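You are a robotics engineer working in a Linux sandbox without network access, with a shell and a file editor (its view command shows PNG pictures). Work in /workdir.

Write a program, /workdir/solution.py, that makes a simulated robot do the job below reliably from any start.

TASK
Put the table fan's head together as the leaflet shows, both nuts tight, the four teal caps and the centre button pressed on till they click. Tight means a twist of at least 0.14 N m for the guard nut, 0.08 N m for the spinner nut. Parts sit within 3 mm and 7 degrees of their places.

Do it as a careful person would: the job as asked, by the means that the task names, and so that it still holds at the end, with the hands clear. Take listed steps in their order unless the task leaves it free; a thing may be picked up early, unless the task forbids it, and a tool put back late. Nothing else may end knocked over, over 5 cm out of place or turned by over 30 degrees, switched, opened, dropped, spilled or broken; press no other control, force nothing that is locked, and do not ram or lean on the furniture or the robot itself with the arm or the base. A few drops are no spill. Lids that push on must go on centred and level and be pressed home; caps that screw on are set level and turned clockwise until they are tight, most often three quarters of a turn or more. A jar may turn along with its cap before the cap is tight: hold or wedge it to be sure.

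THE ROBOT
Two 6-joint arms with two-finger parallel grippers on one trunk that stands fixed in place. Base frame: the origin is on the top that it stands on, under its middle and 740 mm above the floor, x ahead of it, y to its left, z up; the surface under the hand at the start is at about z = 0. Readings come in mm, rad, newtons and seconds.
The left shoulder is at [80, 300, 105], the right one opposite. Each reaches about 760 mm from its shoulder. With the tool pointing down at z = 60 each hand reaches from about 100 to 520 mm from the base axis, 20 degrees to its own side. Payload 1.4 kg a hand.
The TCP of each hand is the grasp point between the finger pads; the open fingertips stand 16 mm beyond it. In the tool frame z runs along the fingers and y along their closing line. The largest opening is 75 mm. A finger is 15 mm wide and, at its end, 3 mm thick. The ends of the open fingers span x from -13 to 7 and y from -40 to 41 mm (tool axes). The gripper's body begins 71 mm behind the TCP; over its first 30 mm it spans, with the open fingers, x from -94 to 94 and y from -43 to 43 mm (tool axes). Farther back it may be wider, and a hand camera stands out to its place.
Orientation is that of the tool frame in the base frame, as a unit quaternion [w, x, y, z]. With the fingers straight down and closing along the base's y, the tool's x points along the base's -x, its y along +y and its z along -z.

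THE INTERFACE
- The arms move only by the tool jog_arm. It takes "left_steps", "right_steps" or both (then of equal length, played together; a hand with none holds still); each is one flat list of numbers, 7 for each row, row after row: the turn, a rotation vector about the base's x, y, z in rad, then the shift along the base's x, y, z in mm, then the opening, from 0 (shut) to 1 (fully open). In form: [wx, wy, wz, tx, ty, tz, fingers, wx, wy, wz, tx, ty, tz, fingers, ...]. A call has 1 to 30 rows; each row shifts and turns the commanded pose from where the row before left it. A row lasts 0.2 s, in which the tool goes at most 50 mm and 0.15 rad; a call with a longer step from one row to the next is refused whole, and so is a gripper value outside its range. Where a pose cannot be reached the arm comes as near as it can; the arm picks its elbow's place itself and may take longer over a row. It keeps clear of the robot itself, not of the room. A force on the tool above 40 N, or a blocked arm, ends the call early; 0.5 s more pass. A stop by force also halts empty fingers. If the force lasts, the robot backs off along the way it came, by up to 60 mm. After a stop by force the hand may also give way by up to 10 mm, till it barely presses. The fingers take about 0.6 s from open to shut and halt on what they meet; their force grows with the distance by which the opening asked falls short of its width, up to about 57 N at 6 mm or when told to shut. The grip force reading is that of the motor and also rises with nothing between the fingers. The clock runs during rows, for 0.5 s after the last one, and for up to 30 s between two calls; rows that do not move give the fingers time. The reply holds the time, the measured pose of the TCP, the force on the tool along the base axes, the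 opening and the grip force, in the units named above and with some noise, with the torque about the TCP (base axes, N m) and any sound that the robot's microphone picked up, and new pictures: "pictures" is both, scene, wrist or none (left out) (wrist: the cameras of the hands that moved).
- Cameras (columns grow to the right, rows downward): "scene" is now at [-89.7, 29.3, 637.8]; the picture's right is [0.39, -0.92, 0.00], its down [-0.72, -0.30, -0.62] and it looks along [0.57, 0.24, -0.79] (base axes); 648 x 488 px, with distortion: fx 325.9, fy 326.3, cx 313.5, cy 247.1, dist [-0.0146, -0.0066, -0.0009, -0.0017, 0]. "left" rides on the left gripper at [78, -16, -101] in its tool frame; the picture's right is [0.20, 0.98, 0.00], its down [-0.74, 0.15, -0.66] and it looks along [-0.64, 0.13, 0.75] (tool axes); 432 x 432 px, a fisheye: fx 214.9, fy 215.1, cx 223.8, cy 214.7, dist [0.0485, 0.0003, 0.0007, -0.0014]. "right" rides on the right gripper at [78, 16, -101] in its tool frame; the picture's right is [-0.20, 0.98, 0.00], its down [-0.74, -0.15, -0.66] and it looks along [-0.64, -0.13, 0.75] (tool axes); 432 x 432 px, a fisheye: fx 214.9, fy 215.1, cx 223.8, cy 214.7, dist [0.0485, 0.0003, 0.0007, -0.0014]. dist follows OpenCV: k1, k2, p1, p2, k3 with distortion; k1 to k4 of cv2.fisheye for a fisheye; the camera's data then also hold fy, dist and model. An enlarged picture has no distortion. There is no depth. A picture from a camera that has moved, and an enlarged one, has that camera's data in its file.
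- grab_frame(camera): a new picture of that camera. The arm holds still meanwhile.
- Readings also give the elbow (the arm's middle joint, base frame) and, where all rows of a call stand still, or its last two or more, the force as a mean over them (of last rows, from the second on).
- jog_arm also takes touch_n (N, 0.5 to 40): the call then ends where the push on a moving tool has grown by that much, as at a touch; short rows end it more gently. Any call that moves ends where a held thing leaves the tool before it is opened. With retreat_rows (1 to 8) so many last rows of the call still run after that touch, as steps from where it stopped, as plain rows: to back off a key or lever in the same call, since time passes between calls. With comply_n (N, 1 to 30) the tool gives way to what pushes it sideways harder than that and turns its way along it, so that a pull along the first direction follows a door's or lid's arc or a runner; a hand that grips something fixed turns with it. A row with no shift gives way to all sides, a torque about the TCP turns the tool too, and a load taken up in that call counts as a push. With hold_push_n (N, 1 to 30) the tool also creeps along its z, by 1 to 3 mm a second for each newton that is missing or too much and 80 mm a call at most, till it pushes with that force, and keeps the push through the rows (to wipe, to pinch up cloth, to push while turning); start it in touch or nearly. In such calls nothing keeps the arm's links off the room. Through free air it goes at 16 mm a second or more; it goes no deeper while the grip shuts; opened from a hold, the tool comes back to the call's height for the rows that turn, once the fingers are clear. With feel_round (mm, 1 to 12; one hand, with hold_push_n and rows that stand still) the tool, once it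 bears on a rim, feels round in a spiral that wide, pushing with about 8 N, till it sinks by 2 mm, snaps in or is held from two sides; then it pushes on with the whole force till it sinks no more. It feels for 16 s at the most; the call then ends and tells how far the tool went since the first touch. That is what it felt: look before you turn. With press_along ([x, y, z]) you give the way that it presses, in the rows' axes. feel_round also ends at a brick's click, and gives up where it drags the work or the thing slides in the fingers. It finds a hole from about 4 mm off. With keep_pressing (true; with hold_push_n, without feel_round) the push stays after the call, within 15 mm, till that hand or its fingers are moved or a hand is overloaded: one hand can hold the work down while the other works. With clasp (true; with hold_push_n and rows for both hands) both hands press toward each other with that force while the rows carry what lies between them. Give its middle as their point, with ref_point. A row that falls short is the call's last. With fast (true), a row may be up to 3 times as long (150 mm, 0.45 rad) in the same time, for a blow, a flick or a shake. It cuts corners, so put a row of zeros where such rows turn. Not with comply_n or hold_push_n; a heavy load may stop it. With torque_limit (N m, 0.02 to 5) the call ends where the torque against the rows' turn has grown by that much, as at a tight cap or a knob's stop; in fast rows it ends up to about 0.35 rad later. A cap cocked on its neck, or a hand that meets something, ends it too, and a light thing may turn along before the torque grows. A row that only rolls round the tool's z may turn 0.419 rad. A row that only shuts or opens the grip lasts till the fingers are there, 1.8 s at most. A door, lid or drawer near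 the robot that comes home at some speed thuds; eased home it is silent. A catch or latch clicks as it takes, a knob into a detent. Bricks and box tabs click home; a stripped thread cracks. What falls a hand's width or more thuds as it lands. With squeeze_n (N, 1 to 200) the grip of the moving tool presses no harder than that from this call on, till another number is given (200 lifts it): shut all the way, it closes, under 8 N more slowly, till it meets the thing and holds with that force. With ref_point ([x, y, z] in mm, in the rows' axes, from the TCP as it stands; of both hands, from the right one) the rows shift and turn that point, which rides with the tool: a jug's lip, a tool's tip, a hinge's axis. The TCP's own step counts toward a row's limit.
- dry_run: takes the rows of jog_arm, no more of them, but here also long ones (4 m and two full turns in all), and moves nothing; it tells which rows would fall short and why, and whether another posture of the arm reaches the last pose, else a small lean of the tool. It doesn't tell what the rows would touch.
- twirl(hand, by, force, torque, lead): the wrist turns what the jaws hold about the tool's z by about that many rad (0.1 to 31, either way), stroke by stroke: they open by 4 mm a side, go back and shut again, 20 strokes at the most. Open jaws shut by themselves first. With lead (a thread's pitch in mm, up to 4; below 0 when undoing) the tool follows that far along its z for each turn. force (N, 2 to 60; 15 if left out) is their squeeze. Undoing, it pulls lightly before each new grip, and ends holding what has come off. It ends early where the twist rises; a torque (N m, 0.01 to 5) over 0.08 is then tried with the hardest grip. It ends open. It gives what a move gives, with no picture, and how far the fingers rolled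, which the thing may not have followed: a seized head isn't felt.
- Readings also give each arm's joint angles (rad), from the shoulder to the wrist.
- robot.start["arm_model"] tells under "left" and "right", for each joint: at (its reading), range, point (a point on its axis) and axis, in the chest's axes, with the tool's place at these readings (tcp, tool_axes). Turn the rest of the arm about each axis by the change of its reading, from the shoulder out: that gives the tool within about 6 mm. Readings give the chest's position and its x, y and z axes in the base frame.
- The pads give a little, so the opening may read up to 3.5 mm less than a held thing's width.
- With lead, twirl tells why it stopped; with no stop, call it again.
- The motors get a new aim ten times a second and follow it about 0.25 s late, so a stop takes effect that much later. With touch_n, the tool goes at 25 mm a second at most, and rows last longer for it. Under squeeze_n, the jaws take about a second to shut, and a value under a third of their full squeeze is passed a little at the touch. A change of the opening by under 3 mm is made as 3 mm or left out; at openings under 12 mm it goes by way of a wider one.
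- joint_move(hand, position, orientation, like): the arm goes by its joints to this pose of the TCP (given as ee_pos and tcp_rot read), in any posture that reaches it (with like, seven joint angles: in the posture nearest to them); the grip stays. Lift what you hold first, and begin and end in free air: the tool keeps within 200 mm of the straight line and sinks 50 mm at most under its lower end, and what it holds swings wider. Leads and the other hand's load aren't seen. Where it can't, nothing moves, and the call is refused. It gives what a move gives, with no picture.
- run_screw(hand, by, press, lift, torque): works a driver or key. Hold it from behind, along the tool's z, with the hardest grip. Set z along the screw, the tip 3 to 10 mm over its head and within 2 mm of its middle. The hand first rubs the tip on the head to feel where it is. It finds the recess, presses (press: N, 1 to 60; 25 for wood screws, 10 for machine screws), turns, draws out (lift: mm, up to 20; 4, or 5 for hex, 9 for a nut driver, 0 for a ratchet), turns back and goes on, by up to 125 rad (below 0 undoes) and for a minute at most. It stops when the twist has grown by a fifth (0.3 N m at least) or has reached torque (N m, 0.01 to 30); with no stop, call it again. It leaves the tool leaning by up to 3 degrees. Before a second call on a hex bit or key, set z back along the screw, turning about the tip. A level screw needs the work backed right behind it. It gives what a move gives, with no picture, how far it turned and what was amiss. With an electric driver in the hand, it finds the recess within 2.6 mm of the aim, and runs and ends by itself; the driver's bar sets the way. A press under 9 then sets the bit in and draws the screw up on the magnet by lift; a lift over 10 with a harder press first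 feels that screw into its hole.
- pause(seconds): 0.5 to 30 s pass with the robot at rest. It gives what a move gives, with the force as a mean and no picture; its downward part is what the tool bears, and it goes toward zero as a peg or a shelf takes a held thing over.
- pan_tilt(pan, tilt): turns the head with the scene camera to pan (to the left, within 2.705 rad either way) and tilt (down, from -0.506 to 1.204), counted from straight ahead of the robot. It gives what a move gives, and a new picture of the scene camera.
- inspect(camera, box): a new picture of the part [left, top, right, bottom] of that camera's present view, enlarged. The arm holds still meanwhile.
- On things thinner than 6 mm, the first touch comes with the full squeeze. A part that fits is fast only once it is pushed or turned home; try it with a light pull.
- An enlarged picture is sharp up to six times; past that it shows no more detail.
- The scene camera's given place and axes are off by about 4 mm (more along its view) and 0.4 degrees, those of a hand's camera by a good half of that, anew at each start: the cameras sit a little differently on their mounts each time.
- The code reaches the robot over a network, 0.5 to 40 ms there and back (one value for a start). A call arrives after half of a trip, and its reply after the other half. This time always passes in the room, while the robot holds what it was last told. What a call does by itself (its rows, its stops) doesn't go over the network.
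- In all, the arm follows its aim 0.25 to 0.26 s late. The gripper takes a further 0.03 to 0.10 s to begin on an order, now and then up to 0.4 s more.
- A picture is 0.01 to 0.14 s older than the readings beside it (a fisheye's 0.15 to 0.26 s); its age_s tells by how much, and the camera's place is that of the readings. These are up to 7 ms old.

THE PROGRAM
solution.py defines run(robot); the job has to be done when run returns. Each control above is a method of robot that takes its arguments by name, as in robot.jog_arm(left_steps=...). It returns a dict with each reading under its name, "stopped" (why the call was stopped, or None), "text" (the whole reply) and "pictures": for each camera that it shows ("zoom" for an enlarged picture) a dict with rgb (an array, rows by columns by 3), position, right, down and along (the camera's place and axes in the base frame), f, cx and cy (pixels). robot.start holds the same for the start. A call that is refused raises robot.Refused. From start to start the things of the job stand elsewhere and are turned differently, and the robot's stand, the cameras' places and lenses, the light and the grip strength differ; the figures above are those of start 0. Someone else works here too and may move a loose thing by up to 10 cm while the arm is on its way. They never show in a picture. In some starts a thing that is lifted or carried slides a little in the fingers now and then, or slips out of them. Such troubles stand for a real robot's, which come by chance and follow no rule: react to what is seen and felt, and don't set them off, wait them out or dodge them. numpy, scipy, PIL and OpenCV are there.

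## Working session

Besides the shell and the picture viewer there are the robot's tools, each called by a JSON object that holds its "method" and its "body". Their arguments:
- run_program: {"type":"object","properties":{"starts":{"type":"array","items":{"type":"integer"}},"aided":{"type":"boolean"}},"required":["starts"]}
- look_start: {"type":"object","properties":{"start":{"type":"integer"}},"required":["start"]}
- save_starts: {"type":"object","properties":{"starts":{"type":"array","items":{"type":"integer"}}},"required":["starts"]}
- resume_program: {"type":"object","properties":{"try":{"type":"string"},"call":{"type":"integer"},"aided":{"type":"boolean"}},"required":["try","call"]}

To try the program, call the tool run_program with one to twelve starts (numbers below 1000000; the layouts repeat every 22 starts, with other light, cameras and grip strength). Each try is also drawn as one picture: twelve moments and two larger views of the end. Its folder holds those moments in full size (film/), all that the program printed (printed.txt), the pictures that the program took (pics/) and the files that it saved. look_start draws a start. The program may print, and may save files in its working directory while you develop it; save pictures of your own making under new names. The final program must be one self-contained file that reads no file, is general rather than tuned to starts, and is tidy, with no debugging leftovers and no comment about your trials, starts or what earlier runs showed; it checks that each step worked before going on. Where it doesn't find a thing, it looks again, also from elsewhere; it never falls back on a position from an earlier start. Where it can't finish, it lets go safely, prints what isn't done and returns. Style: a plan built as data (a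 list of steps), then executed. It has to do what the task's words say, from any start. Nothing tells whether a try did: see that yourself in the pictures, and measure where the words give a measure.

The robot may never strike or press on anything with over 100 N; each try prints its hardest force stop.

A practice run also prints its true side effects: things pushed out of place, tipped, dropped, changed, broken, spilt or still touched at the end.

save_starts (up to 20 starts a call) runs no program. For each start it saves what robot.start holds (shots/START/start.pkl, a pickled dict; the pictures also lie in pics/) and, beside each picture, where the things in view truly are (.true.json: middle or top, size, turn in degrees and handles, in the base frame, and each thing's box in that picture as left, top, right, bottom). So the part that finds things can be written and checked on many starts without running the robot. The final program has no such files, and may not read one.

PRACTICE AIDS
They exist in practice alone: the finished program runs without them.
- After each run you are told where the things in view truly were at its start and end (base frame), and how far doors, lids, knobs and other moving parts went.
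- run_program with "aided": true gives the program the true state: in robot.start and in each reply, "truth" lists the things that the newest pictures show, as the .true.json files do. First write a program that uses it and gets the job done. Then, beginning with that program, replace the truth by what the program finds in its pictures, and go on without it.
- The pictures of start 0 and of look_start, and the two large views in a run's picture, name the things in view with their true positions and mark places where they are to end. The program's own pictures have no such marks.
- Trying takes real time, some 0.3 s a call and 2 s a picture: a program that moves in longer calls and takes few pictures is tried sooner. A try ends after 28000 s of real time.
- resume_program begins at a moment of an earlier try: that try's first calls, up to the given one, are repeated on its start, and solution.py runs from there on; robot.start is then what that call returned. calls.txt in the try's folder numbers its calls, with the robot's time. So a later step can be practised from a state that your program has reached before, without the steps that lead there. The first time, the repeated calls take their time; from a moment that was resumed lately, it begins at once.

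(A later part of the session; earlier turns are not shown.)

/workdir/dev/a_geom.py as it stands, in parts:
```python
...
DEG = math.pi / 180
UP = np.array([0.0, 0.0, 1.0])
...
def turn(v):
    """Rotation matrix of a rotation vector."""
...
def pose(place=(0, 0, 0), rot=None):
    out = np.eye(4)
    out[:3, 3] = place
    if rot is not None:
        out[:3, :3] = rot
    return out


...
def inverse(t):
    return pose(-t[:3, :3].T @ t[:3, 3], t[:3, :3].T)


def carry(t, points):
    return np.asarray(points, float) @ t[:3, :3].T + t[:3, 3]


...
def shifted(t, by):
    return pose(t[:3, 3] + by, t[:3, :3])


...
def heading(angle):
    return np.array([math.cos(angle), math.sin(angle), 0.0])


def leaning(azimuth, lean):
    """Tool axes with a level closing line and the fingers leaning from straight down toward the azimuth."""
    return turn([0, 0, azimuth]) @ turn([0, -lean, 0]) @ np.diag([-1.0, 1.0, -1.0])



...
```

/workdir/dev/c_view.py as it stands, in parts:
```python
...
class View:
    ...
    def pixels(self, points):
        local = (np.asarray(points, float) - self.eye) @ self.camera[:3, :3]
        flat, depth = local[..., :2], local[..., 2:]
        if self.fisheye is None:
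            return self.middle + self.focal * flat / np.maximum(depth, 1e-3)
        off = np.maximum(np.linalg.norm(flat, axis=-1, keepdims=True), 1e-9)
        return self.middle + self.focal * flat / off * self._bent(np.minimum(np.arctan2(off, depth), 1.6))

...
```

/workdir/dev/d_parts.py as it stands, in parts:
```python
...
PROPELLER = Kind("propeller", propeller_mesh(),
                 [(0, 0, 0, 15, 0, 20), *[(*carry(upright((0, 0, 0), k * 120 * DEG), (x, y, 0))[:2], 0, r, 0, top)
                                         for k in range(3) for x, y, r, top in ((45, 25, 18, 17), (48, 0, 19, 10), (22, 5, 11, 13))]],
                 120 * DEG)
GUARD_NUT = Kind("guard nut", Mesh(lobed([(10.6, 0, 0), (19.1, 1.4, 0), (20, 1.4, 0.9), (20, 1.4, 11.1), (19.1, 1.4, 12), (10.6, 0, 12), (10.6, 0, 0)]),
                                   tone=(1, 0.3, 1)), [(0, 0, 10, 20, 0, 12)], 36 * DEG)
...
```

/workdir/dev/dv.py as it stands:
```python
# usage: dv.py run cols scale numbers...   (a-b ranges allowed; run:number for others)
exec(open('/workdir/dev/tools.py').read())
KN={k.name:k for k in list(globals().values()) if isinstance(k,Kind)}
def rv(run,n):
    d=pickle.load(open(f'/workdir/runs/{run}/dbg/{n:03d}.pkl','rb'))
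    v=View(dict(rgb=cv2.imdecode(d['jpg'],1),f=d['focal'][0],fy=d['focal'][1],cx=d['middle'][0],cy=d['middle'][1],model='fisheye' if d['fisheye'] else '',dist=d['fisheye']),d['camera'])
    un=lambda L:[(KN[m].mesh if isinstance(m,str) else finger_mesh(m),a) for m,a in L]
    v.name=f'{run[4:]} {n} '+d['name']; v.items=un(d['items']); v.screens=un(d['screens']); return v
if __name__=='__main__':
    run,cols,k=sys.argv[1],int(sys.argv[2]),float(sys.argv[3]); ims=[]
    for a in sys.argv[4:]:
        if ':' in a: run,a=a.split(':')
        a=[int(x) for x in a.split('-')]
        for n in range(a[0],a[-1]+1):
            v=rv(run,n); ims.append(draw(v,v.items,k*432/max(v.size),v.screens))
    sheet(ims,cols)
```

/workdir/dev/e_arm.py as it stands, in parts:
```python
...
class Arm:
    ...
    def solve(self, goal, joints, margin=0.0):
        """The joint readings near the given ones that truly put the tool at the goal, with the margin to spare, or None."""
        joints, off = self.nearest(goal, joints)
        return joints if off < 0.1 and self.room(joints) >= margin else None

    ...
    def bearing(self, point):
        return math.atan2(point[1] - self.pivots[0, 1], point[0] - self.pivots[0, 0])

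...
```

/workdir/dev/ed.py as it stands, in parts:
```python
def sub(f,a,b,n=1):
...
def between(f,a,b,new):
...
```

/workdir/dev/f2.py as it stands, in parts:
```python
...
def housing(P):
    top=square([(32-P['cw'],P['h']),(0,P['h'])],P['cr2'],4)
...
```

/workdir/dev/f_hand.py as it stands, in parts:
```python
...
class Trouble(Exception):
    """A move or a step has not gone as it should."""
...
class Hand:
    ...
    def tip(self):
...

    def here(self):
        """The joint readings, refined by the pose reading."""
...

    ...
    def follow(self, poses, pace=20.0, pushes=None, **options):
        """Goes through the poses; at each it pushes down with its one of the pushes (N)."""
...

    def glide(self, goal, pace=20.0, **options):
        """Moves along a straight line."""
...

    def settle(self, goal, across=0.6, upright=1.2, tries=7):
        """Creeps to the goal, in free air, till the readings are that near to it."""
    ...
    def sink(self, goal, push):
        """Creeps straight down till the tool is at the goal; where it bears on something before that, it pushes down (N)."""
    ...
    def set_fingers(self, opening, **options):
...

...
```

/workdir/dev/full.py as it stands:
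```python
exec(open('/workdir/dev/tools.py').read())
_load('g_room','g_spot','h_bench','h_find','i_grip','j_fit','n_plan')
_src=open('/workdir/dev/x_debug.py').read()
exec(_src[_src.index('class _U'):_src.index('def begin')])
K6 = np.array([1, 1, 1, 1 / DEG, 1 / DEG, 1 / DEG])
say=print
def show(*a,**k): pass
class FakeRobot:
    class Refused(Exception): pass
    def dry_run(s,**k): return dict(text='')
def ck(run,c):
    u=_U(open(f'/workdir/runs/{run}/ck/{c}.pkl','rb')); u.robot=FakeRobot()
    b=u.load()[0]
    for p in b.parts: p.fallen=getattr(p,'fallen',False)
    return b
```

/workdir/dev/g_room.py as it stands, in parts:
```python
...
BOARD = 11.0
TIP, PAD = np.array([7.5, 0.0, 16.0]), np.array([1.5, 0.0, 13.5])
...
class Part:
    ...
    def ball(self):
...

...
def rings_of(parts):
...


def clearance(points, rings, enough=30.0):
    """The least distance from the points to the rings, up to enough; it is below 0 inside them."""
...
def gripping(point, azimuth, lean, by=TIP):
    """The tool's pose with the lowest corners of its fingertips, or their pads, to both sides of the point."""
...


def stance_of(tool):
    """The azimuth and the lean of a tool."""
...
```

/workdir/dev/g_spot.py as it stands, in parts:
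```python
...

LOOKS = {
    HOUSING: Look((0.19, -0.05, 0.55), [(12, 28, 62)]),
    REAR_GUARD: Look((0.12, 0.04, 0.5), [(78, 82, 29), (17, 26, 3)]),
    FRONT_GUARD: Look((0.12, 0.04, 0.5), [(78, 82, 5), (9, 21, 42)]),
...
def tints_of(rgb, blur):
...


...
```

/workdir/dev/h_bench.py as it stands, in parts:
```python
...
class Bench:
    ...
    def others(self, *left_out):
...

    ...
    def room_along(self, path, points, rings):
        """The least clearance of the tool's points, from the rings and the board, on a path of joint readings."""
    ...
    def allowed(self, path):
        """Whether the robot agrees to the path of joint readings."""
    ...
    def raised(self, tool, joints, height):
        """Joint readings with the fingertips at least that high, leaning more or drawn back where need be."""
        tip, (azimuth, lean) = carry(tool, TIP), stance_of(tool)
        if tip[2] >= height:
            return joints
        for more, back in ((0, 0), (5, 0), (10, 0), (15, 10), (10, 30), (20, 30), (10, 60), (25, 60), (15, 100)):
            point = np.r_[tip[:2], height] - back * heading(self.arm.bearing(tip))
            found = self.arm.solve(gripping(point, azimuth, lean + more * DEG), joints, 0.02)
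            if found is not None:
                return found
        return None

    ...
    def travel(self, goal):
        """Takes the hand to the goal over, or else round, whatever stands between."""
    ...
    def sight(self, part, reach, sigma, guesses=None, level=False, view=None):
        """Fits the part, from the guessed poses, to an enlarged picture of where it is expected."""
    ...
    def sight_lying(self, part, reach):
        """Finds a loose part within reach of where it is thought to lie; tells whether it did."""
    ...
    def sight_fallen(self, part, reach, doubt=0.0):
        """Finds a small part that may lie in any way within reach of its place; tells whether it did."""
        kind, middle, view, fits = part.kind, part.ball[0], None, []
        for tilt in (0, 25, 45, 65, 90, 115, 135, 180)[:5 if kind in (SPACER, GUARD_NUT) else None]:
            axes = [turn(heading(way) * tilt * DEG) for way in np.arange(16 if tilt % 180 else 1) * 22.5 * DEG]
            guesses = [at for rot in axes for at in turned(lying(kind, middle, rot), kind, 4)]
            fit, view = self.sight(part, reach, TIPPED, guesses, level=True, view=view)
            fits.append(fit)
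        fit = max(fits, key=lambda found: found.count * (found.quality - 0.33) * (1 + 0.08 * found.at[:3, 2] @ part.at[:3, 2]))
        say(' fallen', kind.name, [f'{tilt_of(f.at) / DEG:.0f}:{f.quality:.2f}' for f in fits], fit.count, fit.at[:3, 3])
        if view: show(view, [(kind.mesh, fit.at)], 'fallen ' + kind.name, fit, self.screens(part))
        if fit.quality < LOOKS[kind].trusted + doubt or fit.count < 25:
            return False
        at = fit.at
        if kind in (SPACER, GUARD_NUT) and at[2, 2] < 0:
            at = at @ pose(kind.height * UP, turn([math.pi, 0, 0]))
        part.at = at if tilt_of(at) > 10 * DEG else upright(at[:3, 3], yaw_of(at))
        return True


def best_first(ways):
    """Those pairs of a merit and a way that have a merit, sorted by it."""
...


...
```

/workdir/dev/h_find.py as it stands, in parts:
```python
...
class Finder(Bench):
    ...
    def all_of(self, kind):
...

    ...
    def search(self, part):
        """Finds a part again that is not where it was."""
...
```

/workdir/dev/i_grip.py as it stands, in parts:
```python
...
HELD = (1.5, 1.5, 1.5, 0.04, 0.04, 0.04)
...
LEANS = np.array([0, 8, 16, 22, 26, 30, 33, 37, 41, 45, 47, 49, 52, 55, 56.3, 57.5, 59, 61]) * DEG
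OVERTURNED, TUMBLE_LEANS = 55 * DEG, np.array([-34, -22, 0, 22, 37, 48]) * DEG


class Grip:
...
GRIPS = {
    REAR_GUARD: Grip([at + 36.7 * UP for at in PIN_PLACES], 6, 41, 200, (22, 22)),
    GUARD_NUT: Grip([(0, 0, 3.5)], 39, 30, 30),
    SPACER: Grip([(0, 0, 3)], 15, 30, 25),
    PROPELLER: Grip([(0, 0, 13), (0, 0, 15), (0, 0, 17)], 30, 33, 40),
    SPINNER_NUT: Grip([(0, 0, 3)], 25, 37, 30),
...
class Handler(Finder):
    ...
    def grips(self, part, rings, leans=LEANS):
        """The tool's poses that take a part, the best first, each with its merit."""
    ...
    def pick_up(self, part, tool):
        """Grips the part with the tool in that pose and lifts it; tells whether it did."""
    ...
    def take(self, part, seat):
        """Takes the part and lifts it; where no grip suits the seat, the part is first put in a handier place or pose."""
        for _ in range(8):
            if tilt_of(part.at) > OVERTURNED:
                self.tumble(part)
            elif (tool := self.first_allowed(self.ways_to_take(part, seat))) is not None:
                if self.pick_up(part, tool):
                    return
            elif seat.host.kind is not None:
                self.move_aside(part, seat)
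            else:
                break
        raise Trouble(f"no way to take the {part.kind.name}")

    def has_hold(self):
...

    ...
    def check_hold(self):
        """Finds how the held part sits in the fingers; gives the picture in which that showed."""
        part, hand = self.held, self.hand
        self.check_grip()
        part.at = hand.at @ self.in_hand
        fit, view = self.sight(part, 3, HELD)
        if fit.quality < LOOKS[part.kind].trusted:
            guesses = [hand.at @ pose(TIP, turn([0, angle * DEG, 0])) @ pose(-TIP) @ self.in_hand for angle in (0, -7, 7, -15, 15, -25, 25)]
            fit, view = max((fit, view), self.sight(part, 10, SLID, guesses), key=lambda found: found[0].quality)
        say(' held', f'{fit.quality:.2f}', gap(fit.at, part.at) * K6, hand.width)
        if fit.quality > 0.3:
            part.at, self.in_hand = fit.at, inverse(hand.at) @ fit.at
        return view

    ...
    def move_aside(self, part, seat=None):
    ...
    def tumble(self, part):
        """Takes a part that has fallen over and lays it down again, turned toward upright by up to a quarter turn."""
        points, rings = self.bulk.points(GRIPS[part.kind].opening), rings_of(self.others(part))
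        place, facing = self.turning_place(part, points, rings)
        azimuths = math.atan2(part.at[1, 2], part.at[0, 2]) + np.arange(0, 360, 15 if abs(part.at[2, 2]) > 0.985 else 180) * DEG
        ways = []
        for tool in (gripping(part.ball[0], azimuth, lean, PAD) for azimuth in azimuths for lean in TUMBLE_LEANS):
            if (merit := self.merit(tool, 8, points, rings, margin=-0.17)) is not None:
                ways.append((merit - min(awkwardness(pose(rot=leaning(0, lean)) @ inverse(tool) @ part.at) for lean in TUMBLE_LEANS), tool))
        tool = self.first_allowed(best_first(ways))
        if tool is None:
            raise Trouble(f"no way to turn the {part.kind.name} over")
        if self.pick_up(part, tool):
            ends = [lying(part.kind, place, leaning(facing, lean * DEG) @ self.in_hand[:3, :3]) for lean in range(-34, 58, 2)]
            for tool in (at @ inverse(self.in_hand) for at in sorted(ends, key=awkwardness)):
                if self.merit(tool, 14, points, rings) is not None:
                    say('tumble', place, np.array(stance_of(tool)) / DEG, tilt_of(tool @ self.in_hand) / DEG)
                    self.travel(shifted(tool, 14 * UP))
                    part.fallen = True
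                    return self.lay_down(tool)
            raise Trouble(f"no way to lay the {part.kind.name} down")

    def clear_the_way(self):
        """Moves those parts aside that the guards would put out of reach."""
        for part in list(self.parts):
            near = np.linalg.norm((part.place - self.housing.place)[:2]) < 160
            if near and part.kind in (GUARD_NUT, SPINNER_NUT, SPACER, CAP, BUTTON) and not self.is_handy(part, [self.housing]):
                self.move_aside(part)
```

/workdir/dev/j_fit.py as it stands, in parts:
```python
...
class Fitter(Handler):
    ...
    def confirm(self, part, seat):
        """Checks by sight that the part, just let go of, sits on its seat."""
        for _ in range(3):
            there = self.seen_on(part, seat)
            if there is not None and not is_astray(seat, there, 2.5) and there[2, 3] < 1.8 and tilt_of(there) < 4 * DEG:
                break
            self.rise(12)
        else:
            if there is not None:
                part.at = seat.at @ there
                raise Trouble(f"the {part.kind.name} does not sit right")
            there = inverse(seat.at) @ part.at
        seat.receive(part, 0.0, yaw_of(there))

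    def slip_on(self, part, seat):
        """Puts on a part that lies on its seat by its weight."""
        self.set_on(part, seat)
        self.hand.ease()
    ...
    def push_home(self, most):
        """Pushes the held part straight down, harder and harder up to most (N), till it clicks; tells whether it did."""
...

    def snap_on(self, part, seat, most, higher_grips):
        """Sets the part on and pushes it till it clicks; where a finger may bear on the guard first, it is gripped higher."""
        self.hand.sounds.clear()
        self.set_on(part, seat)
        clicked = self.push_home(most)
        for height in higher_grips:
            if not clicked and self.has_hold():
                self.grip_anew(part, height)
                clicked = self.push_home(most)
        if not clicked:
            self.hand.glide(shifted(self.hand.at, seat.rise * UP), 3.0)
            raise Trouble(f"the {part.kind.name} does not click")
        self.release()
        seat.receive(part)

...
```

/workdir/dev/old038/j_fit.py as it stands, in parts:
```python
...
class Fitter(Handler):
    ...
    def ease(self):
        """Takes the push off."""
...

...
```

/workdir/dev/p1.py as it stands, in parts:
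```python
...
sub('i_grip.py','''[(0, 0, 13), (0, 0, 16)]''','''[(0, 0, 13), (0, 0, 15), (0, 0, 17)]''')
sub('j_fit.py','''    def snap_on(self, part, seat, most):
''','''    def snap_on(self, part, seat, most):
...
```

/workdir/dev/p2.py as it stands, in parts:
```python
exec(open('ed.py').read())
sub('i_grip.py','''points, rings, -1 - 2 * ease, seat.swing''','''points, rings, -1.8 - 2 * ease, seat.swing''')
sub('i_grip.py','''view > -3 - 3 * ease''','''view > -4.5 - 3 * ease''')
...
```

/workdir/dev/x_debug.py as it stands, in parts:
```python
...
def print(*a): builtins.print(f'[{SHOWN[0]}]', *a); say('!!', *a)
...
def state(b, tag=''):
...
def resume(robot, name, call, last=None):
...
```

```bash
cd /workdir/dev; mkdir -p old051; cp [a-n]_*.py old051/; cat > /tmp/p.py <<'EOF'
exec(open('ed.py').read())
# raised keeps any roll
between('h_bench.py', '        tip, (azimuth, lean) = carry(tool, TIP), stance_of(tool)\n', '            if found is not None:\n',
'''        tip = carry(tool, TIP)
        if tip[2] >= height:
            return joints
        for more, back in ((0, 0), (5, 0), (10, 0), (15, 10), (10, 30), (20, 30), (10, 60), (25, 60), (15, 100)):
            point = np.r_[tip[:2], height] - back * heading(self.arm.bearing(tip))
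            found = self.arm.solve(pose(point, tool[:3, :3] @ turn([0, -more * DEG, 0])) @ pose(-TIP), joints, 0.02)
''')
# hue check
sub('g_spot.py', '''

LOOKS = {''', '''
    def has_hue(self, view, points):
        """Whether the view has this hue, whatever its brightness, within the outline of the points."""
        inside = cv2.fillConvexPoly(np.zeros(view.rgb.shape[:2], np.uint8), cv2.convexHull(view.pixels(points).astype(np.int32)), 1) > 0
        hues = tints_of(view.rgb, 1.5)[..., :2]
        return np.linalg.norm(np.median(hues[inside], 0) - np.median(hues[~inside], 0) - self.tint[:2]) < 0.2 + 0.5 * math.hypot(*self.tint[:2])


LOOKS = {''')
sub('h_bench.py', '''        if fit.quality < LOOKS[kind].trusted + doubt or fit.count < 25:
''', '''        if fit.quality < LOOKS[kind].trusted + doubt or fit.count < 25 or not LOOKS[kind].has_hue(view, carry(fit.at, kind.mesh.points)):
''')
sub('i_grip.py', '''            elif seat.host.kind is not None:
                self.move_aside(part, seat)
''', '''            elif not self.grips(part, rings_of(self.others(part))):
                self.draw_out(part)
            elif seat.host.kind is not None:
                self.move_aside(part, seat)
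''')
sub('i_grip.py', '''            raise Trouble(f"no way to turn the {part.kind.name} over")
        if self.pick_up(part, tool):
''', '''            self.draw_out(part)
        elif self.pick_up(part, tool):
''')
sub('i_grip.py', '''    def clear_the_way(self):''', '''    def ways_to_draw(self, part):
        """The poses of a shut hand, laid on its side, that bear on top of the part, the best first; each with its pull."""
        points, rings, ways = self.bulk.points(0.0), rings_of(self.others(part)), []
        top = np.r_[part.ball[0][:2], part.rings()[:, 5].max()]
        for swing, lean, roll in itertools.product(range(-90, 91, 15), (45, 52, 58), (-90, -60, 60, 90)):
            azimuth = self.arm.bearing(top) + swing * DEG
            tool, pull = pose(top, leaning(azimuth, lean * DEG) @ turn([0, 0, roll * DEG])) @ pose(-NOSE), -DRAW * heading(azimuth)
            path = [self.arm.solve(shifted(tool, move), self.arm.home, -0.1) for move in (1.5 * pull + 10 * UP, 8 * UP, 0 * UP, pull)]
            if all(joints is not None for joints in path) and (room := self.room_along(path, points, rings)) > 2:
                end = top + pull
                freedom = min(np.linalg.norm((end - self.housing.place)[:2]), 140) - max(np.linalg.norm((end - self.arm.pivots[0])[:2]), 600)
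                way = clearance(np.linspace(top + pull / 3, end, 5) * [1, 1, 0] + (BOARD + 5) * UP, rings, 90) - part.kind.radius
                ways.append((room + 0.3 * freedom + min(way, 5), (tool, pull, path)))
        return [(tool, pull) for _, (tool, pull, path) in best_first(ways)[:6] if self.allowed([self.hand.here(), *path])]

    def draw_out(self, part):
        """Draws a part that no grip reaches over the board, out from under the guard or nearer to the arm."""
        hand, ways = self.hand, self.ways_to_draw(part)
        if not ways:
            raise Trouble(f"no way to get at the {part.kind.name}")
        (tool, pull), planned, hand.opening = ways[0], part.ball[0], 0.0
        say('draw', part.kind.name, part.place, pull, tool[:3, :3].ravel())
        self.travel(away := shifted(tool, 1.5 * pull + 10 * UP))
        hand.settle(shifted(tool, 0.5 * pull + 10 * UP), 2.0, 2.0)
        if self.sight_lying(part, 12):
            tool = shifted(tool, part.ball[0] - planned)
            hand.settle(shifted(tool, 7 * UP), 1.5, 1.5)
            state(self, ' over')
            hand.sink(shifted(tool, -3 * UP), 1.5)
            state(self, ' on')
            hand.follow(between(hand.at, shifted(hand.at, pull), DRAW / 4), 3.0, [1.5] * 4)
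            state(self, ' drawn')
            part.at = shifted(part.at, pull)
            hand.ease()
            hand.glide(shifted(hand.at, 12 * UP), 4.0)
        hand.glide(away, 6.0)
        part.fallen = part.kind.radius < 30
        self.search(part)

    def clear_the_way(self):''')
sub('i_grip.py', '''np.array([-34, -22, 0, 22, 37, 48]) * DEG
''', '''np.array([-34, -22, 0, 22, 37, 48]) * DEG
NOSE, DRAW = np.array([1.5, 0.0, 16.0]), 48.0
''')
between('j_fit.py', '        part.at = hand.at @ self.in_hand\n        hand.set_fingers(GRIPS[part.kind].width + 3.5)\n', '    def snap_on(',
'''        for _ in range(3):
            hand.set_fingers(GRIPS[part.kind].width + 3.5)
            for _ in range(2):
                fit, _ = self.sight(part, 4, HELD)
                part.at = fit.at if fit.quality > 0.3 else part.at
                say(' anew', f'{fit.quality:.2f}', carry(inverse(part.at), hand.tip))
                hand.settle(gripping(carry(part.at, height * UP), *stance), 0.8, 0.5)
            hand.set_fingers(0, squeeze_n=40)
            self.in_hand = inverse(hand.at) @ part.at
            state(self, f' anew {carry(inverse(part.at), hand.tip)}')
            if self.has_hold():
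                return
        raise Trouble(f"the {part.kind.name} is not between the fingers")

''')
sub('j_fit.py', '''        clicked = self.push_home(most)
        for height in higher_grips:
            if not clicked and self.has_hold():
''', '''        part.at = self.hand.at @ self.in_hand
        clicked = self.push_home(most)
        for height in higher_grips:
            if not clicked:
''')
EOF
cat ed.py; python /tmp/p.py; cat > w4.py <<'EOF'
exec(open('/workdir/dev/full.py').read())
import time
for run,c,k in (('051_start79',220,GUARD_NUT),('051_start72',415,PROPELLER)):
    b=ck(run,c); p=b.all_of(k)[0]; t=time.time()
    print(len(b.grips(p,rings_of(b.others(p)))))
    W=b.ways_to_draw(p); print(time.time()-t)
    for tool,pull in W: print(pull, tool[:3,:3].ravel(), b.arm.solve(tool,b.arm.home,-0.1), b.room_along([b.arm.solve(tool,b.arm.home,-0.1)]*2,b.bulk.points(0),rings_of(b.others(p))))
    tool=b.hand.at; j=b.hand.here()
    print(stance_of(tool), stance_of(pose(rot=tool[:3,:3]@turn([0,-10*DEG,0]))))
EOF
python w4.py
```

```text
def sub(f,a,b,n=1):
    s=open(f).read(); assert s.count(a)>=1,(f,a); open(f,'w').write(s.replace(a,b) if n==0 else s.replace(a,b,n))
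def between(f,a,b,new):
    s=open(f).read(); i=s.index(a); j=s.index(b,i) if b else len(s); open(f,'w').write(s[:i]+new+s[j:])
0
8.701596736907959
[-22.51  42.39  -0.  ] [-0.88 -0.33  0.33 -0.47  0.62 -0.62 -0.   -0.71 -0.71] [-0.01  0.49  1.81  0.39  0.91  0.64] 10.70886957370562
[-10.77  46.78  -0.  ] [-0.97 -0.16  0.16 -0.22  0.69 -0.69 -0.   -0.71 -0.71] [-0.01  0.66  1.51  0.74  0.83  0.3 ] 10.713872519538281
[-22.51  42.39  -0.  ] [-0.88 -0.29  0.37 -0.47  0.54 -0.7  -0.   -0.79 -0.62] [-0.04  0.49  1.9   0.23  0.8   0.66] 10.52402496864033
[-10.77  46.78  -0.  ] [-0.97 -0.14  0.18 -0.22  0.6  -0.77 -0.   -0.79 -0.62] [-0.05  0.67  1.57  0.66  0.7   0.29] 10.526994013535901
[ 1.7  47.97 -0.  ] [-1.    0.03 -0.03  0.04  0.71 -0.71 -0.   -0.71 -0.71] [ 0.01  0.87  1.13  1.14  0.81 -0.04] 10.718090946606502
[-32.72  35.12  -0.  ] [-0.73 -0.48  0.48 -0.68  0.52 -0.52 -0.   -0.71 -0.71] [0.02 0.35 2.04 0.12 1.06 0.94] 10.708112430364466
(-0.09587576309441145, 0.2786789381406489) (-0.09587576309441145, 0.45321213816967765)
0
4.882552146911621
[-45.71  14.66  -0.  ] [ 0.31  0.59  0.75  0.95 -0.19 -0.24 -0.    0.79 -0.62] [ 0.07  1.1   0.85  0.36  1.43 -1.58] 18.417424662023063
[-45.71  14.66  -0.  ] [-0.31 -0.5   0.81 -0.95  0.16 -0.26 -0.   -0.85 -0.53] [-0.08  1.22  0.7   0.31  1.29  1.5 ] 18.27685181683434
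[-45.71  14.66  -0.  ] [ 0.31  0.5   0.81  0.95 -0.16 -0.26 -0.    0.85 -0.53] [ 0.07  1.04  1.06  0.11  1.42 -1.56] 18.273314895012135
[-40.36  25.99  -0.  ] [ 0.54  0.52  0.66  0.84 -0.33 -0.43 -0.    0.79 -0.62] [ 0.01  1.16  0.71  0.51  1.18 -1.81] 18.419899021352155
[-40.36  25.99  -0.  ] [ 0.54  0.45  0.71  0.84 -0.29 -0.46 -0.    0.85 -0.53] [-0.    1.08  0.96  0.24  1.14 -1.76] 18.275171033774143
[-45.71  14.66  -0.  ] [ 0.01  0.59  0.81  0.91  0.34 -0.26 -0.42  0.73 -0.53] [ 0.06  1.09  0.88  0.24  1.41 -1.04] 16.334519905878004
(-0.049566678124697734, 0.9819388365362665) (-0.049566678124697734, 1.15647176102433)
```

```bash
cd /workdir/dev; cat > w5.py <<'EOF'
exec(open('/workdir/dev/full.py').read())
import re
for f in sorted(glob.glob('/workdir/runs/0[345]*/log.txt')):
    run=f.split('/')[-2]
    L=[l for l in open(f) if 'stops so far' not in l]
    for i,l in enumerate(L):
        if '!!' in l and ('held thing' in l or 'not between' in l):
            m=re.search(r'== (.*) call (\d+)',L[i+1])
            if not m: continue
            try:
                b=ck(run,int(m[2]))
                tip=b.hand.tip; cf=getattr(b,'came_from',None)
                print(run,m[1],'|',re.search(r'row \d+|not between',l)[0],'tip',tip.round(),'from',None if cf is None else cf[:3,3].round(),'r',round(np.linalg.norm((tip-b.housing.place)[:2])),'| prev',L[i-2].strip()[:30],'|',L[i-1].strip()[:30])
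            except Exception as e: print(run,'err',e)
EOF
python w5.py | cut -c1-220
```

```text
032_start2 take the hand clear | row 14 tip [435. 232.  56.] from None r 166 | prev [72] aside guard nut [495.49 1 | [72]    >> ['stopped in row 14
038_start12 put the front guard on | row 6 tip [159.  98. 139.] from None r 342 | prev [211]  held 0.69 [0.51 -0.11 - | [211]    >> ['stopped in row 6
038_start18 tighten the spinner nut | row 3 tip [513.  90. 128.] from None r 14 | prev [158]   twist 64 63.0 [0.07 -0 | [158]    >> ['stopped in row 3
038_start18 tighten the spinner nut | row 3 tip [513.  90. 128.] from None r 14 | prev [162]   twist 44 42.6 [0.01 -0 | [162]    >> ['stopped in row 3
038_start18 tighten the spinner nut | row 3 tip [518.  95. 131.] from None r 17 | prev [166]   twist 36 34.7 [0.09 -0 | [166]    >> ['stopped in row 3
038_start19 tighten the spinner nut | row 3 tip [513. 104. 131.] from None r 17 | prev [196]   twist 44 42.5 [0.05 -0 | [196]    >> ['stopped in row 3
038_start2 take the hand clear | row 11 tip [435. 222. 153.] from None r 158 | prev [181] == start the spinner nut | [181] aside spinner nut [522.4
038_start4 tighten the spinner nut | row 3 tip [504.  78. 130.] from None r 17 | prev [191]   twist 40 38.7 [0.01 -0 | [191]    >> ['stopped in row 3
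038_start4 tighten the spinner nut | row 2 tip [501.  81. 129.] from None r 13 | prev [195]   twist 32 31.2 [0.08 -0 | [195]    >> ['stopped in row 2
038_start4 tighten the spinner nut | row 3 tip [504.  81. 132.] from None r 16 | prev [199]   twist 32 31.1 [-0.02 - | [199]    >> ['stopped in row 3
038_start4 tighten the spinner nut | row 3 tip [501.  81. 129.] from None r 13 | prev [203]   twist 32 30.6 [0.07 -0 | [203]    >> ['stopped in row 3
038_start8 tighten the guard nut | row 3 tip [523.  87.  88.] from None r 13 | prev [120]   twist 56 54.5 [-0.12 0 | [120]    >> ['stopped in row 3
038_start8 put the front guard on | row 7 tip [261.  80. 173.] from None r 251 | prev [181]  held 0.70 [0.05 0.21 0. | [181]    >> ['stopped in row 7
038_start9 tighten the spinner nut | row 2 tip [515.  95. 130.] from None r 13 | prev [186]   twist 48 47.2 [0.02 -0 | [186]    >> ['stopped in row 2
046_start12 put the rear guard on | row 5 tip [706. 155. 137.] from [769.  90.  10.] r 209 | prev [57] bring [-12.95 52.25] [0.3 | [57]    >> ['stopped in row 5 
046_start12 put the front guard on | row 4 tip [156. 101.  60.] from [155.  99.  11.] r 347 | prev [185]  shut t908 tip [155.55 1 | [185]    >> ['stopped in row 4
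046_start16 start the spinner nut | row 10 tip [407. 244. 171.] from [363. 274.  11.] r 178 | prev [137] bring [21.76 36.56] [0.5 | [137]    >> ['heard: thud', 's
047_start31 press the centre button on | row 14 tip [331. 230. 215.] from [223. 294.  11.] r 216 | prev [224]  held 0.91 [0.51 -0.67 0 | [224] bring [-24.38 32.89] [0.
048_start28 put the propeller on | row 20 tip [529. 105. 160.] from [762. 265.  10.] r 6 | prev [148] bring [-23.34 56.42] [0. | [148]    >> ['stopped in row 2
048_start45 put the rear guard on | row 8 tip [682. 150. 188.] from [770.  88.  10.] r 184 | prev [56] bring [-12.59 52.11] [0.3 | [56]    >> ['stopped in row 8 
048_start48 put the front guard on | row 4 tip [174.  31.  98.] from [171.  34.  12.] r 320 | prev [171] detour [-2.09, -2.16, -2 | [171]    >> ['stopped in row 4
048_start53 press the centre button on | row 18 tip [395. 186. 217.] from [222. 295.  10.] r 137 | prev [244] bring [-24.33 32.60] [0. | [244]    >> ['heard: thud', 's
051_start67 start the guard nut | row 5 tip [415. 239. 119.] from [412. 240.  11.] r 164 | prev [83] bring [21.10 32.01] [0.51 | [83]    >> ['stopped in row 5 
051_start71 clear the way for the guards | row 7 tip [442. 245.  58.] from [470. 195.  10.] r 147 | prev [58] bring [-5.50 29.60] [0.12 | [58]    >> ['stopped in row 7 
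```

```bash
cd /workdir; grep -v 'stops so far' runs/048_start28/log.txt | grep -A16 'put the propeller on: the arm' | cut -c1-200; grep -B3 -A1 'put the propeller on: the arm' runs/048_start28/log.txt | cut -c1-250
```

```text
[148] !! put the propeller on: the arm was stopped: stopped in row 20 (left hand): the held thing left the tool
[148] == put the propeller on call 427 t583 wall958 cpu60
[149] spot propeller 0.53 [506.00 234.00 11.00]
[151]  lying propeller 0.84 364 [479.97 251.30 11.83] [-26.03 17.30 0.83 0.08 0.08 -11.24]
[151] way propeller merit 36.0 [-6.62 33.00] elbow 1.92 z 13.0
[153]  lying propeller 0.72 263 [483.24 251.58 12.03] [3.27 0.28 0.20 0.02 -0.04 0.06]
[155]  lying propeller 0.75 305 [483.47 249.91 11.80] [0.23 -1.67 -0.24 0.01 -0.01 -0.24]
[155]  down t614 tip [482.75 250.23 24.51] az-6.6 lean32.7 w44.0 g0.0 F [-0.50 0.00 0.00] M [-0.06 -0.03 -0.02]
[155]  shut t616 tip [482.74 250.00 24.48] az-6.6 lean32.6 w28.8 g34.7 F [-0.59 -0.16 0.20] M [0.00 -0.04 -0.03]
[156]  held 0.70 [0.54 0.14 -0.04 0.02 0.17 -0.04] 28.8
[156] bring [-23.34 32.80] [0.42 0.56 1.16 0.92 1.63 0.14]
[157]  held 0.68 [0.14 -0.04 -0.06 -0.02 -0.03 -0.09] 28.8
[158]  host 0.55 [0.47 -0.32 -0.46 0.05 -0.24 -0.12]
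[158]  miss [-1.60 -0.31 0.71 0.25 1.17 0.00]
[159]  held 0.71 [0.07 -0.05 -0.05 0.02 -0.02 -0.05] 28.8
[160]  host 0.50 [0.52 -1.09 -0.59 0.02 -0.36 -0.23]
[160]  miss [0.61 0.44 4.08 0.05 -0.22 0.00]
[148]  held 0.88 [1.79 0.46 0.03 0.07 0.36 -0.11] 28.8
[148] bring [-23.34 56.42] [0.42 0.22 1.87 0.14 1.63 0.15]
[148]    >> ['stopped in row 20 (left hand): the held thing left the tool; the commanded pose is now the measured one']
[148] !! put the propeller on: the arm was stopped: stopped in row 20 (left hand): the held thing left the tool
[148] == put the propeller on call 427 t583 wall958 cpu60
```

```bash
cd /workdir/dev; cat x6.py x7.py x8.py mk.sh; grep -n '^22[01] \|^219 ' ../runs/051_start79/calls.txt; grep -n '^41[456] ' ../runs/051_start72/calls.txt
```

```text
JOBS = {'14': (159, 'put the rear guard on'), '12': (650, 'put the front guard on'), '19': (698, 'press cap 2 on'), '8': (642, 'press cap 2 on'),
        '6': (377, 'tighten the spinner nut'), '13': (336, None), '2': (430, 'tighten the spinner nut'), '4': (704, 'put the front guard on')}
def run(robot):
    for start, (call, last) in JOBS.items():
        line = open(f'/workdir/runs/038_start{start}/calls.txt').read().split('\n')[call - 1].split()
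        if abs(float(line[1]) - robot.start['t']) < 0.3:
            return resume(robot, '038_start' + start, call, last)
    print('no job', robot.start['t'])

import re
def adopt(robot, runs, step='put the rear guard on'):
    """the post-survey state of an earlier run of this same start"""
    me = robot.start['pictures']['left']['rgb'].astype(float)
    name = min(runs, key=lambda r: np.abs(cv2.imread(f'/workdir/runs/{r}/pics/000_left.png')[..., ::-1] - me).mean())
    call = int(dict(reversed(re.findall(r'== (.*) call (\d+)', open(f'/workdir/runs/{name}/log.txt').read())))[step])
    b, _ = restore(robot, name, call); say(name)
    b.robot.n = 0; b.hand.note(b.robot.pause(seconds=0.5)); b.hand.aim = b.hand.here()
    return name, b
def contact(b):
    h = b.hand; h.opening = 48.0
    b.robot.pan_tilt(pan=1.0, tilt=1.05)
    p = b.all_of(BUTTON)[0]; SHOULDER[3] = 0
    tool = gripping(np.array([252.5, 268.9, 20.8]), -39 * DEG, 33 * DEG)
    b.travel(shifted(tool, 32 * UP))
    for d in ((0, 0, 32), (0, 0, 22), (0, 0, 12), (0, 0, 4), (0, 0, 0), (0, 0, 20), (-10, 0, 20), (-20, 0, 20), (-30, 0, 20), (-30, -10, 20)):
        h.settle(shifted(tool, d), 1.5, 1.5, 3); h.rest(); state(b, f'{d} {h.joints} aim {h.aim}')
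        if d in ((0, 0, 0), (-30, -10, 20)):
            r = b.robot.inspect(camera='scene', box=[230, 170, 420, 330]); cv2.imwrite(f'scene{d[0]}.png', r['pictures']['zoom']['rgb'][..., ::-1])
def tumbling(b, kinds):
    global awkwardness
    right = awkwardness
    for kind in kinds:
        p = b.all_of(kind)[-1]
        try:
            begin(b, 'upset ' + kind.name)
            awkwardness = lambda at: right(at @ pose(rot=turn([math.pi, 0, 0])))
            for k in range(3):
                if k < 1 or kind not in (SPACER, GUARD_NUT):
                    if tilt_of(p.at) < 150 * DEG:
                        UPSET[0] = True; b.tumble(p); say('now', tilt_of(p.at) / DEG)
            awkwardness = right; UPSET[0] = False
            begin(b, 'right ' + kind.name)
            for k in range(4):
                if tilt_of(p.at) > OVERTURNED:
                    b.tumble(p); say('now', tilt_of(p.at) / DEG)
        except Trouble as t:
            print(t); b.recover()
UPSET = [False]
def run(robot):
    try:
        name, b = adopt(robot, ['048_start53', '048_start16', '048_start47', '048_start55'])
        if name == '048_start2': contact(b)
        else: tumbling(b, {'53': (BUTTON, CAP), '16': (CAP, SPINNER_NUT), '47': (SPINNER_NUT, SPACER, GUARD_NUT), '55': (CAP, BUTTON)}[name[-2:]])
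    except Exception: print(traceback.format_exc()[-900:])

_travel = Fitter.travel
DROPPED = {}
def _dropping(self, goal):
    """practice only: lets a small part fall once on its way to the seat"""
    part = self.held
    if part is not None and part.kind.radius < 30 and goal[2, 3] > 70 and part.kind not in DROPPED and sys._getframe(1).f_code.co_name == 'bring':
        DROPPED[part.kind] = 1; dice = np.random.default_rng(int(self.robot.start['left_ee_pos'][0] * 10) + len(DROPPED))
        if dice.random() < 0.75:
            h = self.hand; az, ln = stance_of(h.at)
            _travel(self, gripping(h.tip + dice.uniform(25, 70) * UP, az, np.clip(ln + dice.uniform(-30, 25) * DEG, 15 * DEG, 60 * DEG)))
            say('DROP', part.kind.name, h.tip)
            keep = h.opening; h.set_fingers(GRIPS[part.kind].opening); h.set_fingers(0)
            raise Trouble('dropped on purpose')
    return _travel(self, goal)
Fitter.travel = _dropping
#!/bin/sh
cd /workdir/dev; cat [a-n]_*.py x_debug.py "$@" > ../solution.py; python -c "import ast;ast.parse(open('/workdir/solution.py').read())"
219:219 202.3 s grab_frame
220:220 202.5 s inspect
221:221 213.3 s pause
414:414 567.7 s jog_arm
415:415 567.7 s inspect
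416:416 572.5 s pause
```

```bash
cd /workdir/dev; cat > x6.py <<'EOF'

JOBS = [('051_start79', 220, 'start the guard nut'), ('051_start72', 415, 'put the propeller on')]
def run(robot):
    for name, call, last in JOBS:
        line = open(f'/workdir/runs/{name}/calls.txt').read().split('\n')[call - 1].split()
        if abs(float(line[1]) - robot.start['t']) < 0.3:
            try: return resume(robot, name, call, last)
            except Exception: return print(traceback.format_exc()[-900:])
    print('no job', robot.start['t'])
EOF
sh mk.sh x6.py
```

```text
(no output)
```

{"method": "resume_program", "body": {"try": "051_start79", "call": 220}}

```text
start 79: the program ran to its end; ended at 387 s after 153 calls; force stops 0; side effects: none; picture: runs/052_start79/film.png
truly, at the start (base frame, mm): rear guard middle [775.0, 83.0, 35.0], turned -180.0 degrees; shaft spacer middle [535.0, 260.0, 24.0], turned -180.0 degrees; fan propeller middle [690.0, 264.0, 21.0], turned 69.0 degrees; front guard middle [206.0, 107.0, 32.0], turned 10.0 degrees; guard nut middle [490.0, 205.0, 17.0], turned -180.0 degrees; spinner nut middle [412.0, 105.0, 20.0], turned 128.0 degrees; guard cap middle [346.0, 128.0, 18.0], turned 123.0 degrees; guard cap middle [356.0, 231.0, 18.0], turned -31.0 degrees; guard cap middle [416.0, 161.0, 18.0], turned 77.0 degrees; guard cap middle [424.0, 265.0, 18.0], turned 7.0 degrees; centre button middle [206.0, 321.0, 13.0], turned 158.0 degrees; fan job board middle [510.0, 145.0, 21.0], turned -180.0 degrees; fan housing middle [510.0, 100.0, 69.0], turned -180.0 degrees; fan head leaflet middle [584.0, -146.0, 133.0], turned -179.0 degrees; stabiliser job board middle [510.0, -63.0, -173.0], turned 180.0 degrees
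truly, at the end (base frame, mm): rear guard middle [510.0, 100.0, 97.0], turned 180.0 degrees; shaft spacer middle [535.0, 260.0, 24.0], turned -180.0 degrees; fan propeller middle [690.0, 264.0, 21.0], turned 69.0 degrees; front guard middle [206.0, 107.0, 32.0], turned 10.0 degrees; guard nut middle [510.0, 100.0, 88.0], turned -175.0 degrees; spinner nut middle [353.0, 72.0, 20.0], turned 97.0 degrees; guard cap middle [346.0, 128.0, 18.0], turned 123.0 degrees; guard cap middle [356.0, 231.0, 18.0], turned -31.0 degrees; guard cap middle [416.0, 161.0, 18.0], turned 77.0 degrees; guard cap middle [424.0, 265.0, 18.0], turned 7.0 degrees; fan housing middle [510.0, 100.0, 69.0], turned -180.0 degrees; fan job board middle [510.0, 145.0, 21.0], turned -180.0 degrees; fan head leaflet middle [584.0, -146.0, 133.0], turned -179.0 degrees; stabiliser job board middle [510.0, -63.0, -173.0], turned 180.0 degrees
[30] start the guard nut: the guard nut has slid in the fingers
[49] []
```

```bash
cd /workdir; grep -v 'stops so far' runs/052_start79/log.txt | cut -c1-200 | head -60; python dev/dv.py 052_start79 4 0.75 1-4
```

```text
[0] == start the guard nut call 220 t202 wall186 cpu1
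[0] draw guard nut [476.76 172.48 11.35] [-22.51 42.39 -0.00] [-0.88 -0.33 0.33 -0.47 0.62 -0.62 -0.00 -0.71 -0.71]
[2]  lying guard nut 0.64 353 [477.26 170.51 11.25] [0.50 -1.97 -0.10 -0.14 -0.47 -0.21]
[2]  over t222 tip [472.18 168.00 30.75] az28.4 lean-0.0 w0.0 g41.2 F [-0.60 0.00 0.00] M [-0.04 0.01 -0.02]
[2]  on t232 tip [474.36 167.28 20.67] az27.3 lean0.7 w0.0 g41.3 F [0.07 -0.03 2.32] M [-0.03 -0.01 0.02]
[2]  drawn t236 tip [461.40 195.91 21.95] az26.1 lean1.9 w0.0 g41.4 F [1.20 -0.70 1.40] M [-0.02 -0.04 0.00]
[3] spot guard nut 0.92 [466.00 192.00 11.00]
[4]  fallen guard nut ['1:0.66', '27:0.33', '46:0.28', '59:0.33', '89:0.25'] 399 [467.89 192.85 10.74]
[5] way merit 20.3 [-74.74 49.00] elbow 1.80 [467.89 192.85 14.24]
[6]  fallen guard nut ['0:0.67', '23:0.37', '46:0.14', '72:0.13', '95:0.13'] 338 [468.74 193.31 11.48]
[8]  fallen guard nut ['0:0.73', '23:0.23', '46:0.14', '60:0.12', '89:0.10'] 370 [468.70 190.47 10.83]
[9]  down t266 tip [468.10 190.24 13.34] az-74.9 lean48.8 w52.5 g0.1 F [-0.50 -0.50 0.10] M [-0.02 0.01 0.00]
[9]  shut t267 tip [468.45 191.00 14.15] az-74.8 lean48.9 w38.9 g25.5 F [0.18 0.18 0.19] M [0.01 0.06 0.00]
[10]  held 0.64 [1.02 -1.00 0.44 -0.23 -0.45 -0.30] 38.9
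[10] bring [20.42 48.55] [0.61 0.43 1.55 0.54 2.25 0.78]
[10] detour [-2.44, -1.62, -1.88, -1.88, -1.92, -1.97, -1.95, -1.98]
[11]  held 0.62 [-3.49 -2.30 0.38 -0.25 0.13 0.72] 38.9
[12]  host 0.59 [-0.18 0.42 0.24 -0.16 -0.00 0.08]
[12]  miss [-2.02 -2.73 7.56 0.11 0.62 -0.00]
[13]  held 0.68 [-0.89 -0.52 0.14 -0.03 0.06 0.54] 38.9
[14]  host 0.57 [1.04 2.16 0.33 -0.20 -0.12 0.08]
[14]  miss [-2.33 -3.49 1.58 -0.07 0.01 -0.00]
[15]  held 0.70 [-0.03 -0.05 0.02 -0.01 0.01 -0.25] 38.9
[16]  host 0.58 [1.10 2.20 0.56 -0.25 -0.13 0.22]
[16]  miss [-0.58 -0.82 1.76 0.02 0.04 -0.00]
[17]  held 0.68 [-0.04 -0.10 -0.02 -0.03 0.00 -0.22] 38.9
[18]  host 0.58 [0.96 2.14 0.38 -0.25 -0.11 -0.07]
[18]  over [-0.07 0.42 46.43] yaw 17.3 t287 tip [505.53 102.68 125.21] az20.4 lean48.8 w38.9 g25.8 F [0.80 -1.60 0.30] M [0.00 0.00 0.00]
[19]  held 0.65 [0.02 -0.03 0.01 -0.05 -0.08 -0.43] 38.9
[20]  host 0.62 [0.37 1.45 0.15 -0.02 0.02 0.21]
[20]  miss [-0.35 1.55 8.97 -0.33 -0.40 0.00]
[21]  held 0.80 [1.03 0.69 -0.17 0.07 0.07 0.36] 38.9
[22]  host 0.61 [-0.02 0.63 0.19 -0.13 0.00 -0.24]
[22]  miss [0.91 1.68 2.30 0.15 0.27 -0.00]
[23]  held 0.84 [0.29 0.22 -0.02 0.03 -0.05 -0.11] 38.9
[24]  host 0.63 [0.36 0.56 0.46 -0.08 -0.05 -0.06]
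[24]  miss [-0.06 0.18 2.17 -0.05 -0.07 0.00]
[26]  held 0.95 [-3.49 4.36 1.14 -6.62 24.06 -5.03] 38.9
[27]  host 0.53 [0.23 0.02 0.05 -0.18 0.01 -0.04]
[27]  over [-4.04 4.57 9.03] yaw 11.7 t307 tip [503.22 99.20 86.51] az20.0 lean48.8 w38.9 g25.9 F [0.80 0.00 0.80] M [0.03 0.02 0.00]
[29]  held 0.44 [4.27 -1.68 0.38 8.03 -24.20 -4.61] 38.9
[30]  host 0.79 [0.31 1.35 0.36 -0.15 0.02 0.03]
[30]  miss [4.64 -4.80 6.96 6.44 -24.48 0.06]
[30] !! start the guard nut: the guard nut has slid in the fingers
[30] == start the guard nut call 311 t321 wall342 cpu25
[30] bring [20.42 48.22] [0.60 0.43 1.56 0.53 2.24 0.78]
[30] detour [-1.65, -1.65, -1.65, -1.65, -0.45, -1.23, -1.64, -1.63]
[31]  held 0.58 [-0.15 -2.68 0.18 -1.54 0.03 3.56] 38.9
[32]  host 0.59 [0.80 2.17 0.19 -0.17 0.04 0.17]
[32]  miss [-0.38 -7.83 8.09 -2.18 -0.18 0.00]
[33]  held 0.66 [-1.32 -0.81 0.13 -0.09 0.14 4.15] 38.9
[34]  host 0.57 [0.87 2.36 0.26 -0.18 0.02 0.07]
[34]  miss [-0.51 -0.45 5.17 0.09 0.15 -0.00]
[35]  held 0.71 [-0.42 0.01 0.10 0.04 0.03 2.07] 38.9
[36]  host 0.58 [0.85 2.28 0.36 -0.20 0.03 0.12]
[36]  miss [-0.07 -0.03 2.46 0.08 0.03 -0.00]
[37]  held 0.71 [0.04 -0.08 -0.06 -0.01 0.05 0.24] 38.9
[38]  host 0.63 [0.80 2.26 0.22 -0.20 0.01 -0.11]
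[38]  over [0.26 -0.02 46.15] yaw 16.5 t341 tip [505.86 102.28 124.81] az20.1 lean48.8 w38.9 g26.0 F [0.50 -0.30 0.80] M [0.01 0.02 0.01]
[39]  held 0.62 [-0.12 -0.02 0.04 -0.03 -0.06 0.12] 38.9
```

View /workdir/pics/m.png

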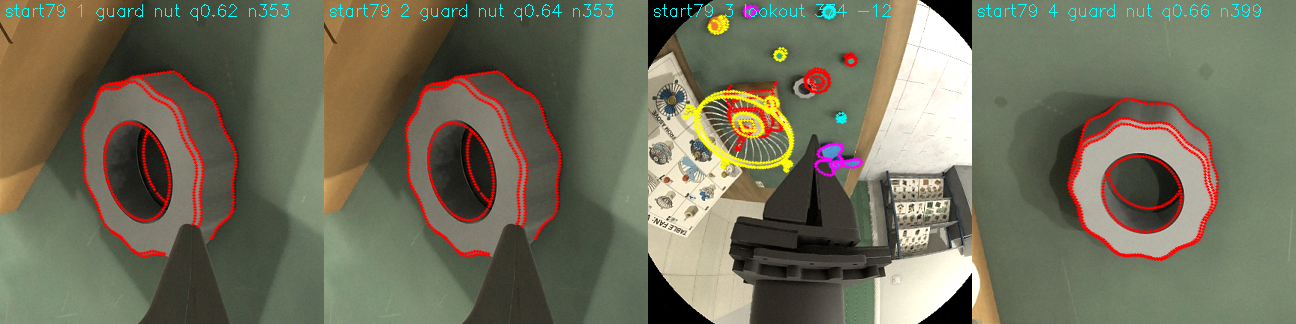

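```bash
cd /workdir/dev; cat > /tmp/p.py <<'EOF'
exec(open('ed.py').read())
sub('i_grip.py', '16.0]), 48.0', '16.0]), 68.0')
sub('i_grip.py', '(1.5 * pull + 10 * UP, 8 * UP, 0 * UP, pull)', '(pull + 10 * UP, 8 * UP, 0 * UP, pull)')
sub('i_grip.py', 'end = top + pull\n', 'end = top + 0.7 * pull\n')
sub('i_grip.py', 'np.linspace(top + pull / 3, end, 5)', 'np.linspace(top + pull / 4, end, 5)')
sub('i_grip.py', 'shifted(tool, 1.5 * pull + 10 * UP))', 'shifted(tool, pull + 10 * UP))')
sub('i_grip.py', 'shifted(tool, 0.5 * pull + 10 * UP)', 'shifted(tool, pull / 3 + 10 * UP)')
sub('i_grip.py', "hand.follow(between(hand.at, shifted(hand.at, pull), DRAW / 4), 3.0, [1.5] * 4)", "hand.follow([shifted(hand.at, share * pull) for share in (0.25, 0.5, 0.75, 1.0)], 3.0, [1.5] * 4)")
sub('i_grip.py', "part.at = shifted(part.at, pull)", "part.at = shifted(part.at, 0.7 * pull)")
EOF
python /tmp/p.py; sh mk.sh x6.py
```

```text
(no output)
```

{"method": "resume_program", "body": {"try": "051_start72", "call": 415}}

```text
start 72: the program ran to its end; ended at 660 s after 70 calls; force stops 0; side effects: none; picture: runs/053_start72/film.png
truly, at the start (base frame, mm): rear guard middle [775.0, 83.0, 35.0], turned 180.0 degrees; shaft spacer middle [535.0, 260.0, 24.0], turned -180.0 degrees; fan propeller middle [749.0, 266.0, 21.0], turned 60.0 degrees; front guard middle [169.0, 121.0, 32.0], turned 90.0 degrees; guard nut middle [514.0, 201.0, 17.0], turned 144.0 degrees; spinner nut middle [365.0, 194.0, 20.0], turned 163.0 degrees; guard cap middle [308.0, 152.0, 18.0], turned 106.0 degrees; guard cap middle [357.0, 124.0, 18.0], turned 21.0 degrees; guard cap middle [297.0, 255.0, 18.0], turned -133.0 degrees; guard cap middle [340.0, 265.0, 18.0], turned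 111.0 degrees; centre button middle [230.0, 237.0, 18.0], turned 171.0 degrees; fan head leaflet middle [464.0, -172.0, 133.0], turned -177.0 degrees; fan job board middle [510.0, 145.0, 21.0], turned -180.0 degrees; fan housing middle [510.0, 100.0, 69.0], turned -180.0 degrees
truly, at the end (base frame, mm): rear guard middle [510.0, 100.0, 97.0], turned -180.0 degrees; shaft spacer middle [510.0, 100.0, 93.0], turned 162.0 degrees; fan propeller middle [515.0, 98.0, 108.0], turned 42.0 degrees; front guard middle [169.0, 121.0, 32.0], turned 90.0 degrees; guard nut middle [510.0, 100.0, 82.0], turned 49.0 degrees; spinner nut middle [365.0, 194.0, 20.0], turned 163.0 degrees; guard cap middle [308.0, 152.0, 18.0], turned 106.0 degrees; guard cap middle [357.0, 124.0, 18.0], turned 21.0 degrees; guard cap middle [297.0, 255.0, 18.0], turned -133.0 degrees; guard cap middle [340.0, 265.0, 18.0], turned 111.0 degrees; centre button middle [230.0, 237.0, 18.0], turned 171.0 degrees; fan housing middle [510.0, 100.0, 69.0], turned 179.0 degrees; fan job board middle [510.0, 145.0, 21.0], turned 180.0 degrees; fan head leaflet middle [464.0, -172.0, 133.0], turned -177.0 degrees
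[18] []
```

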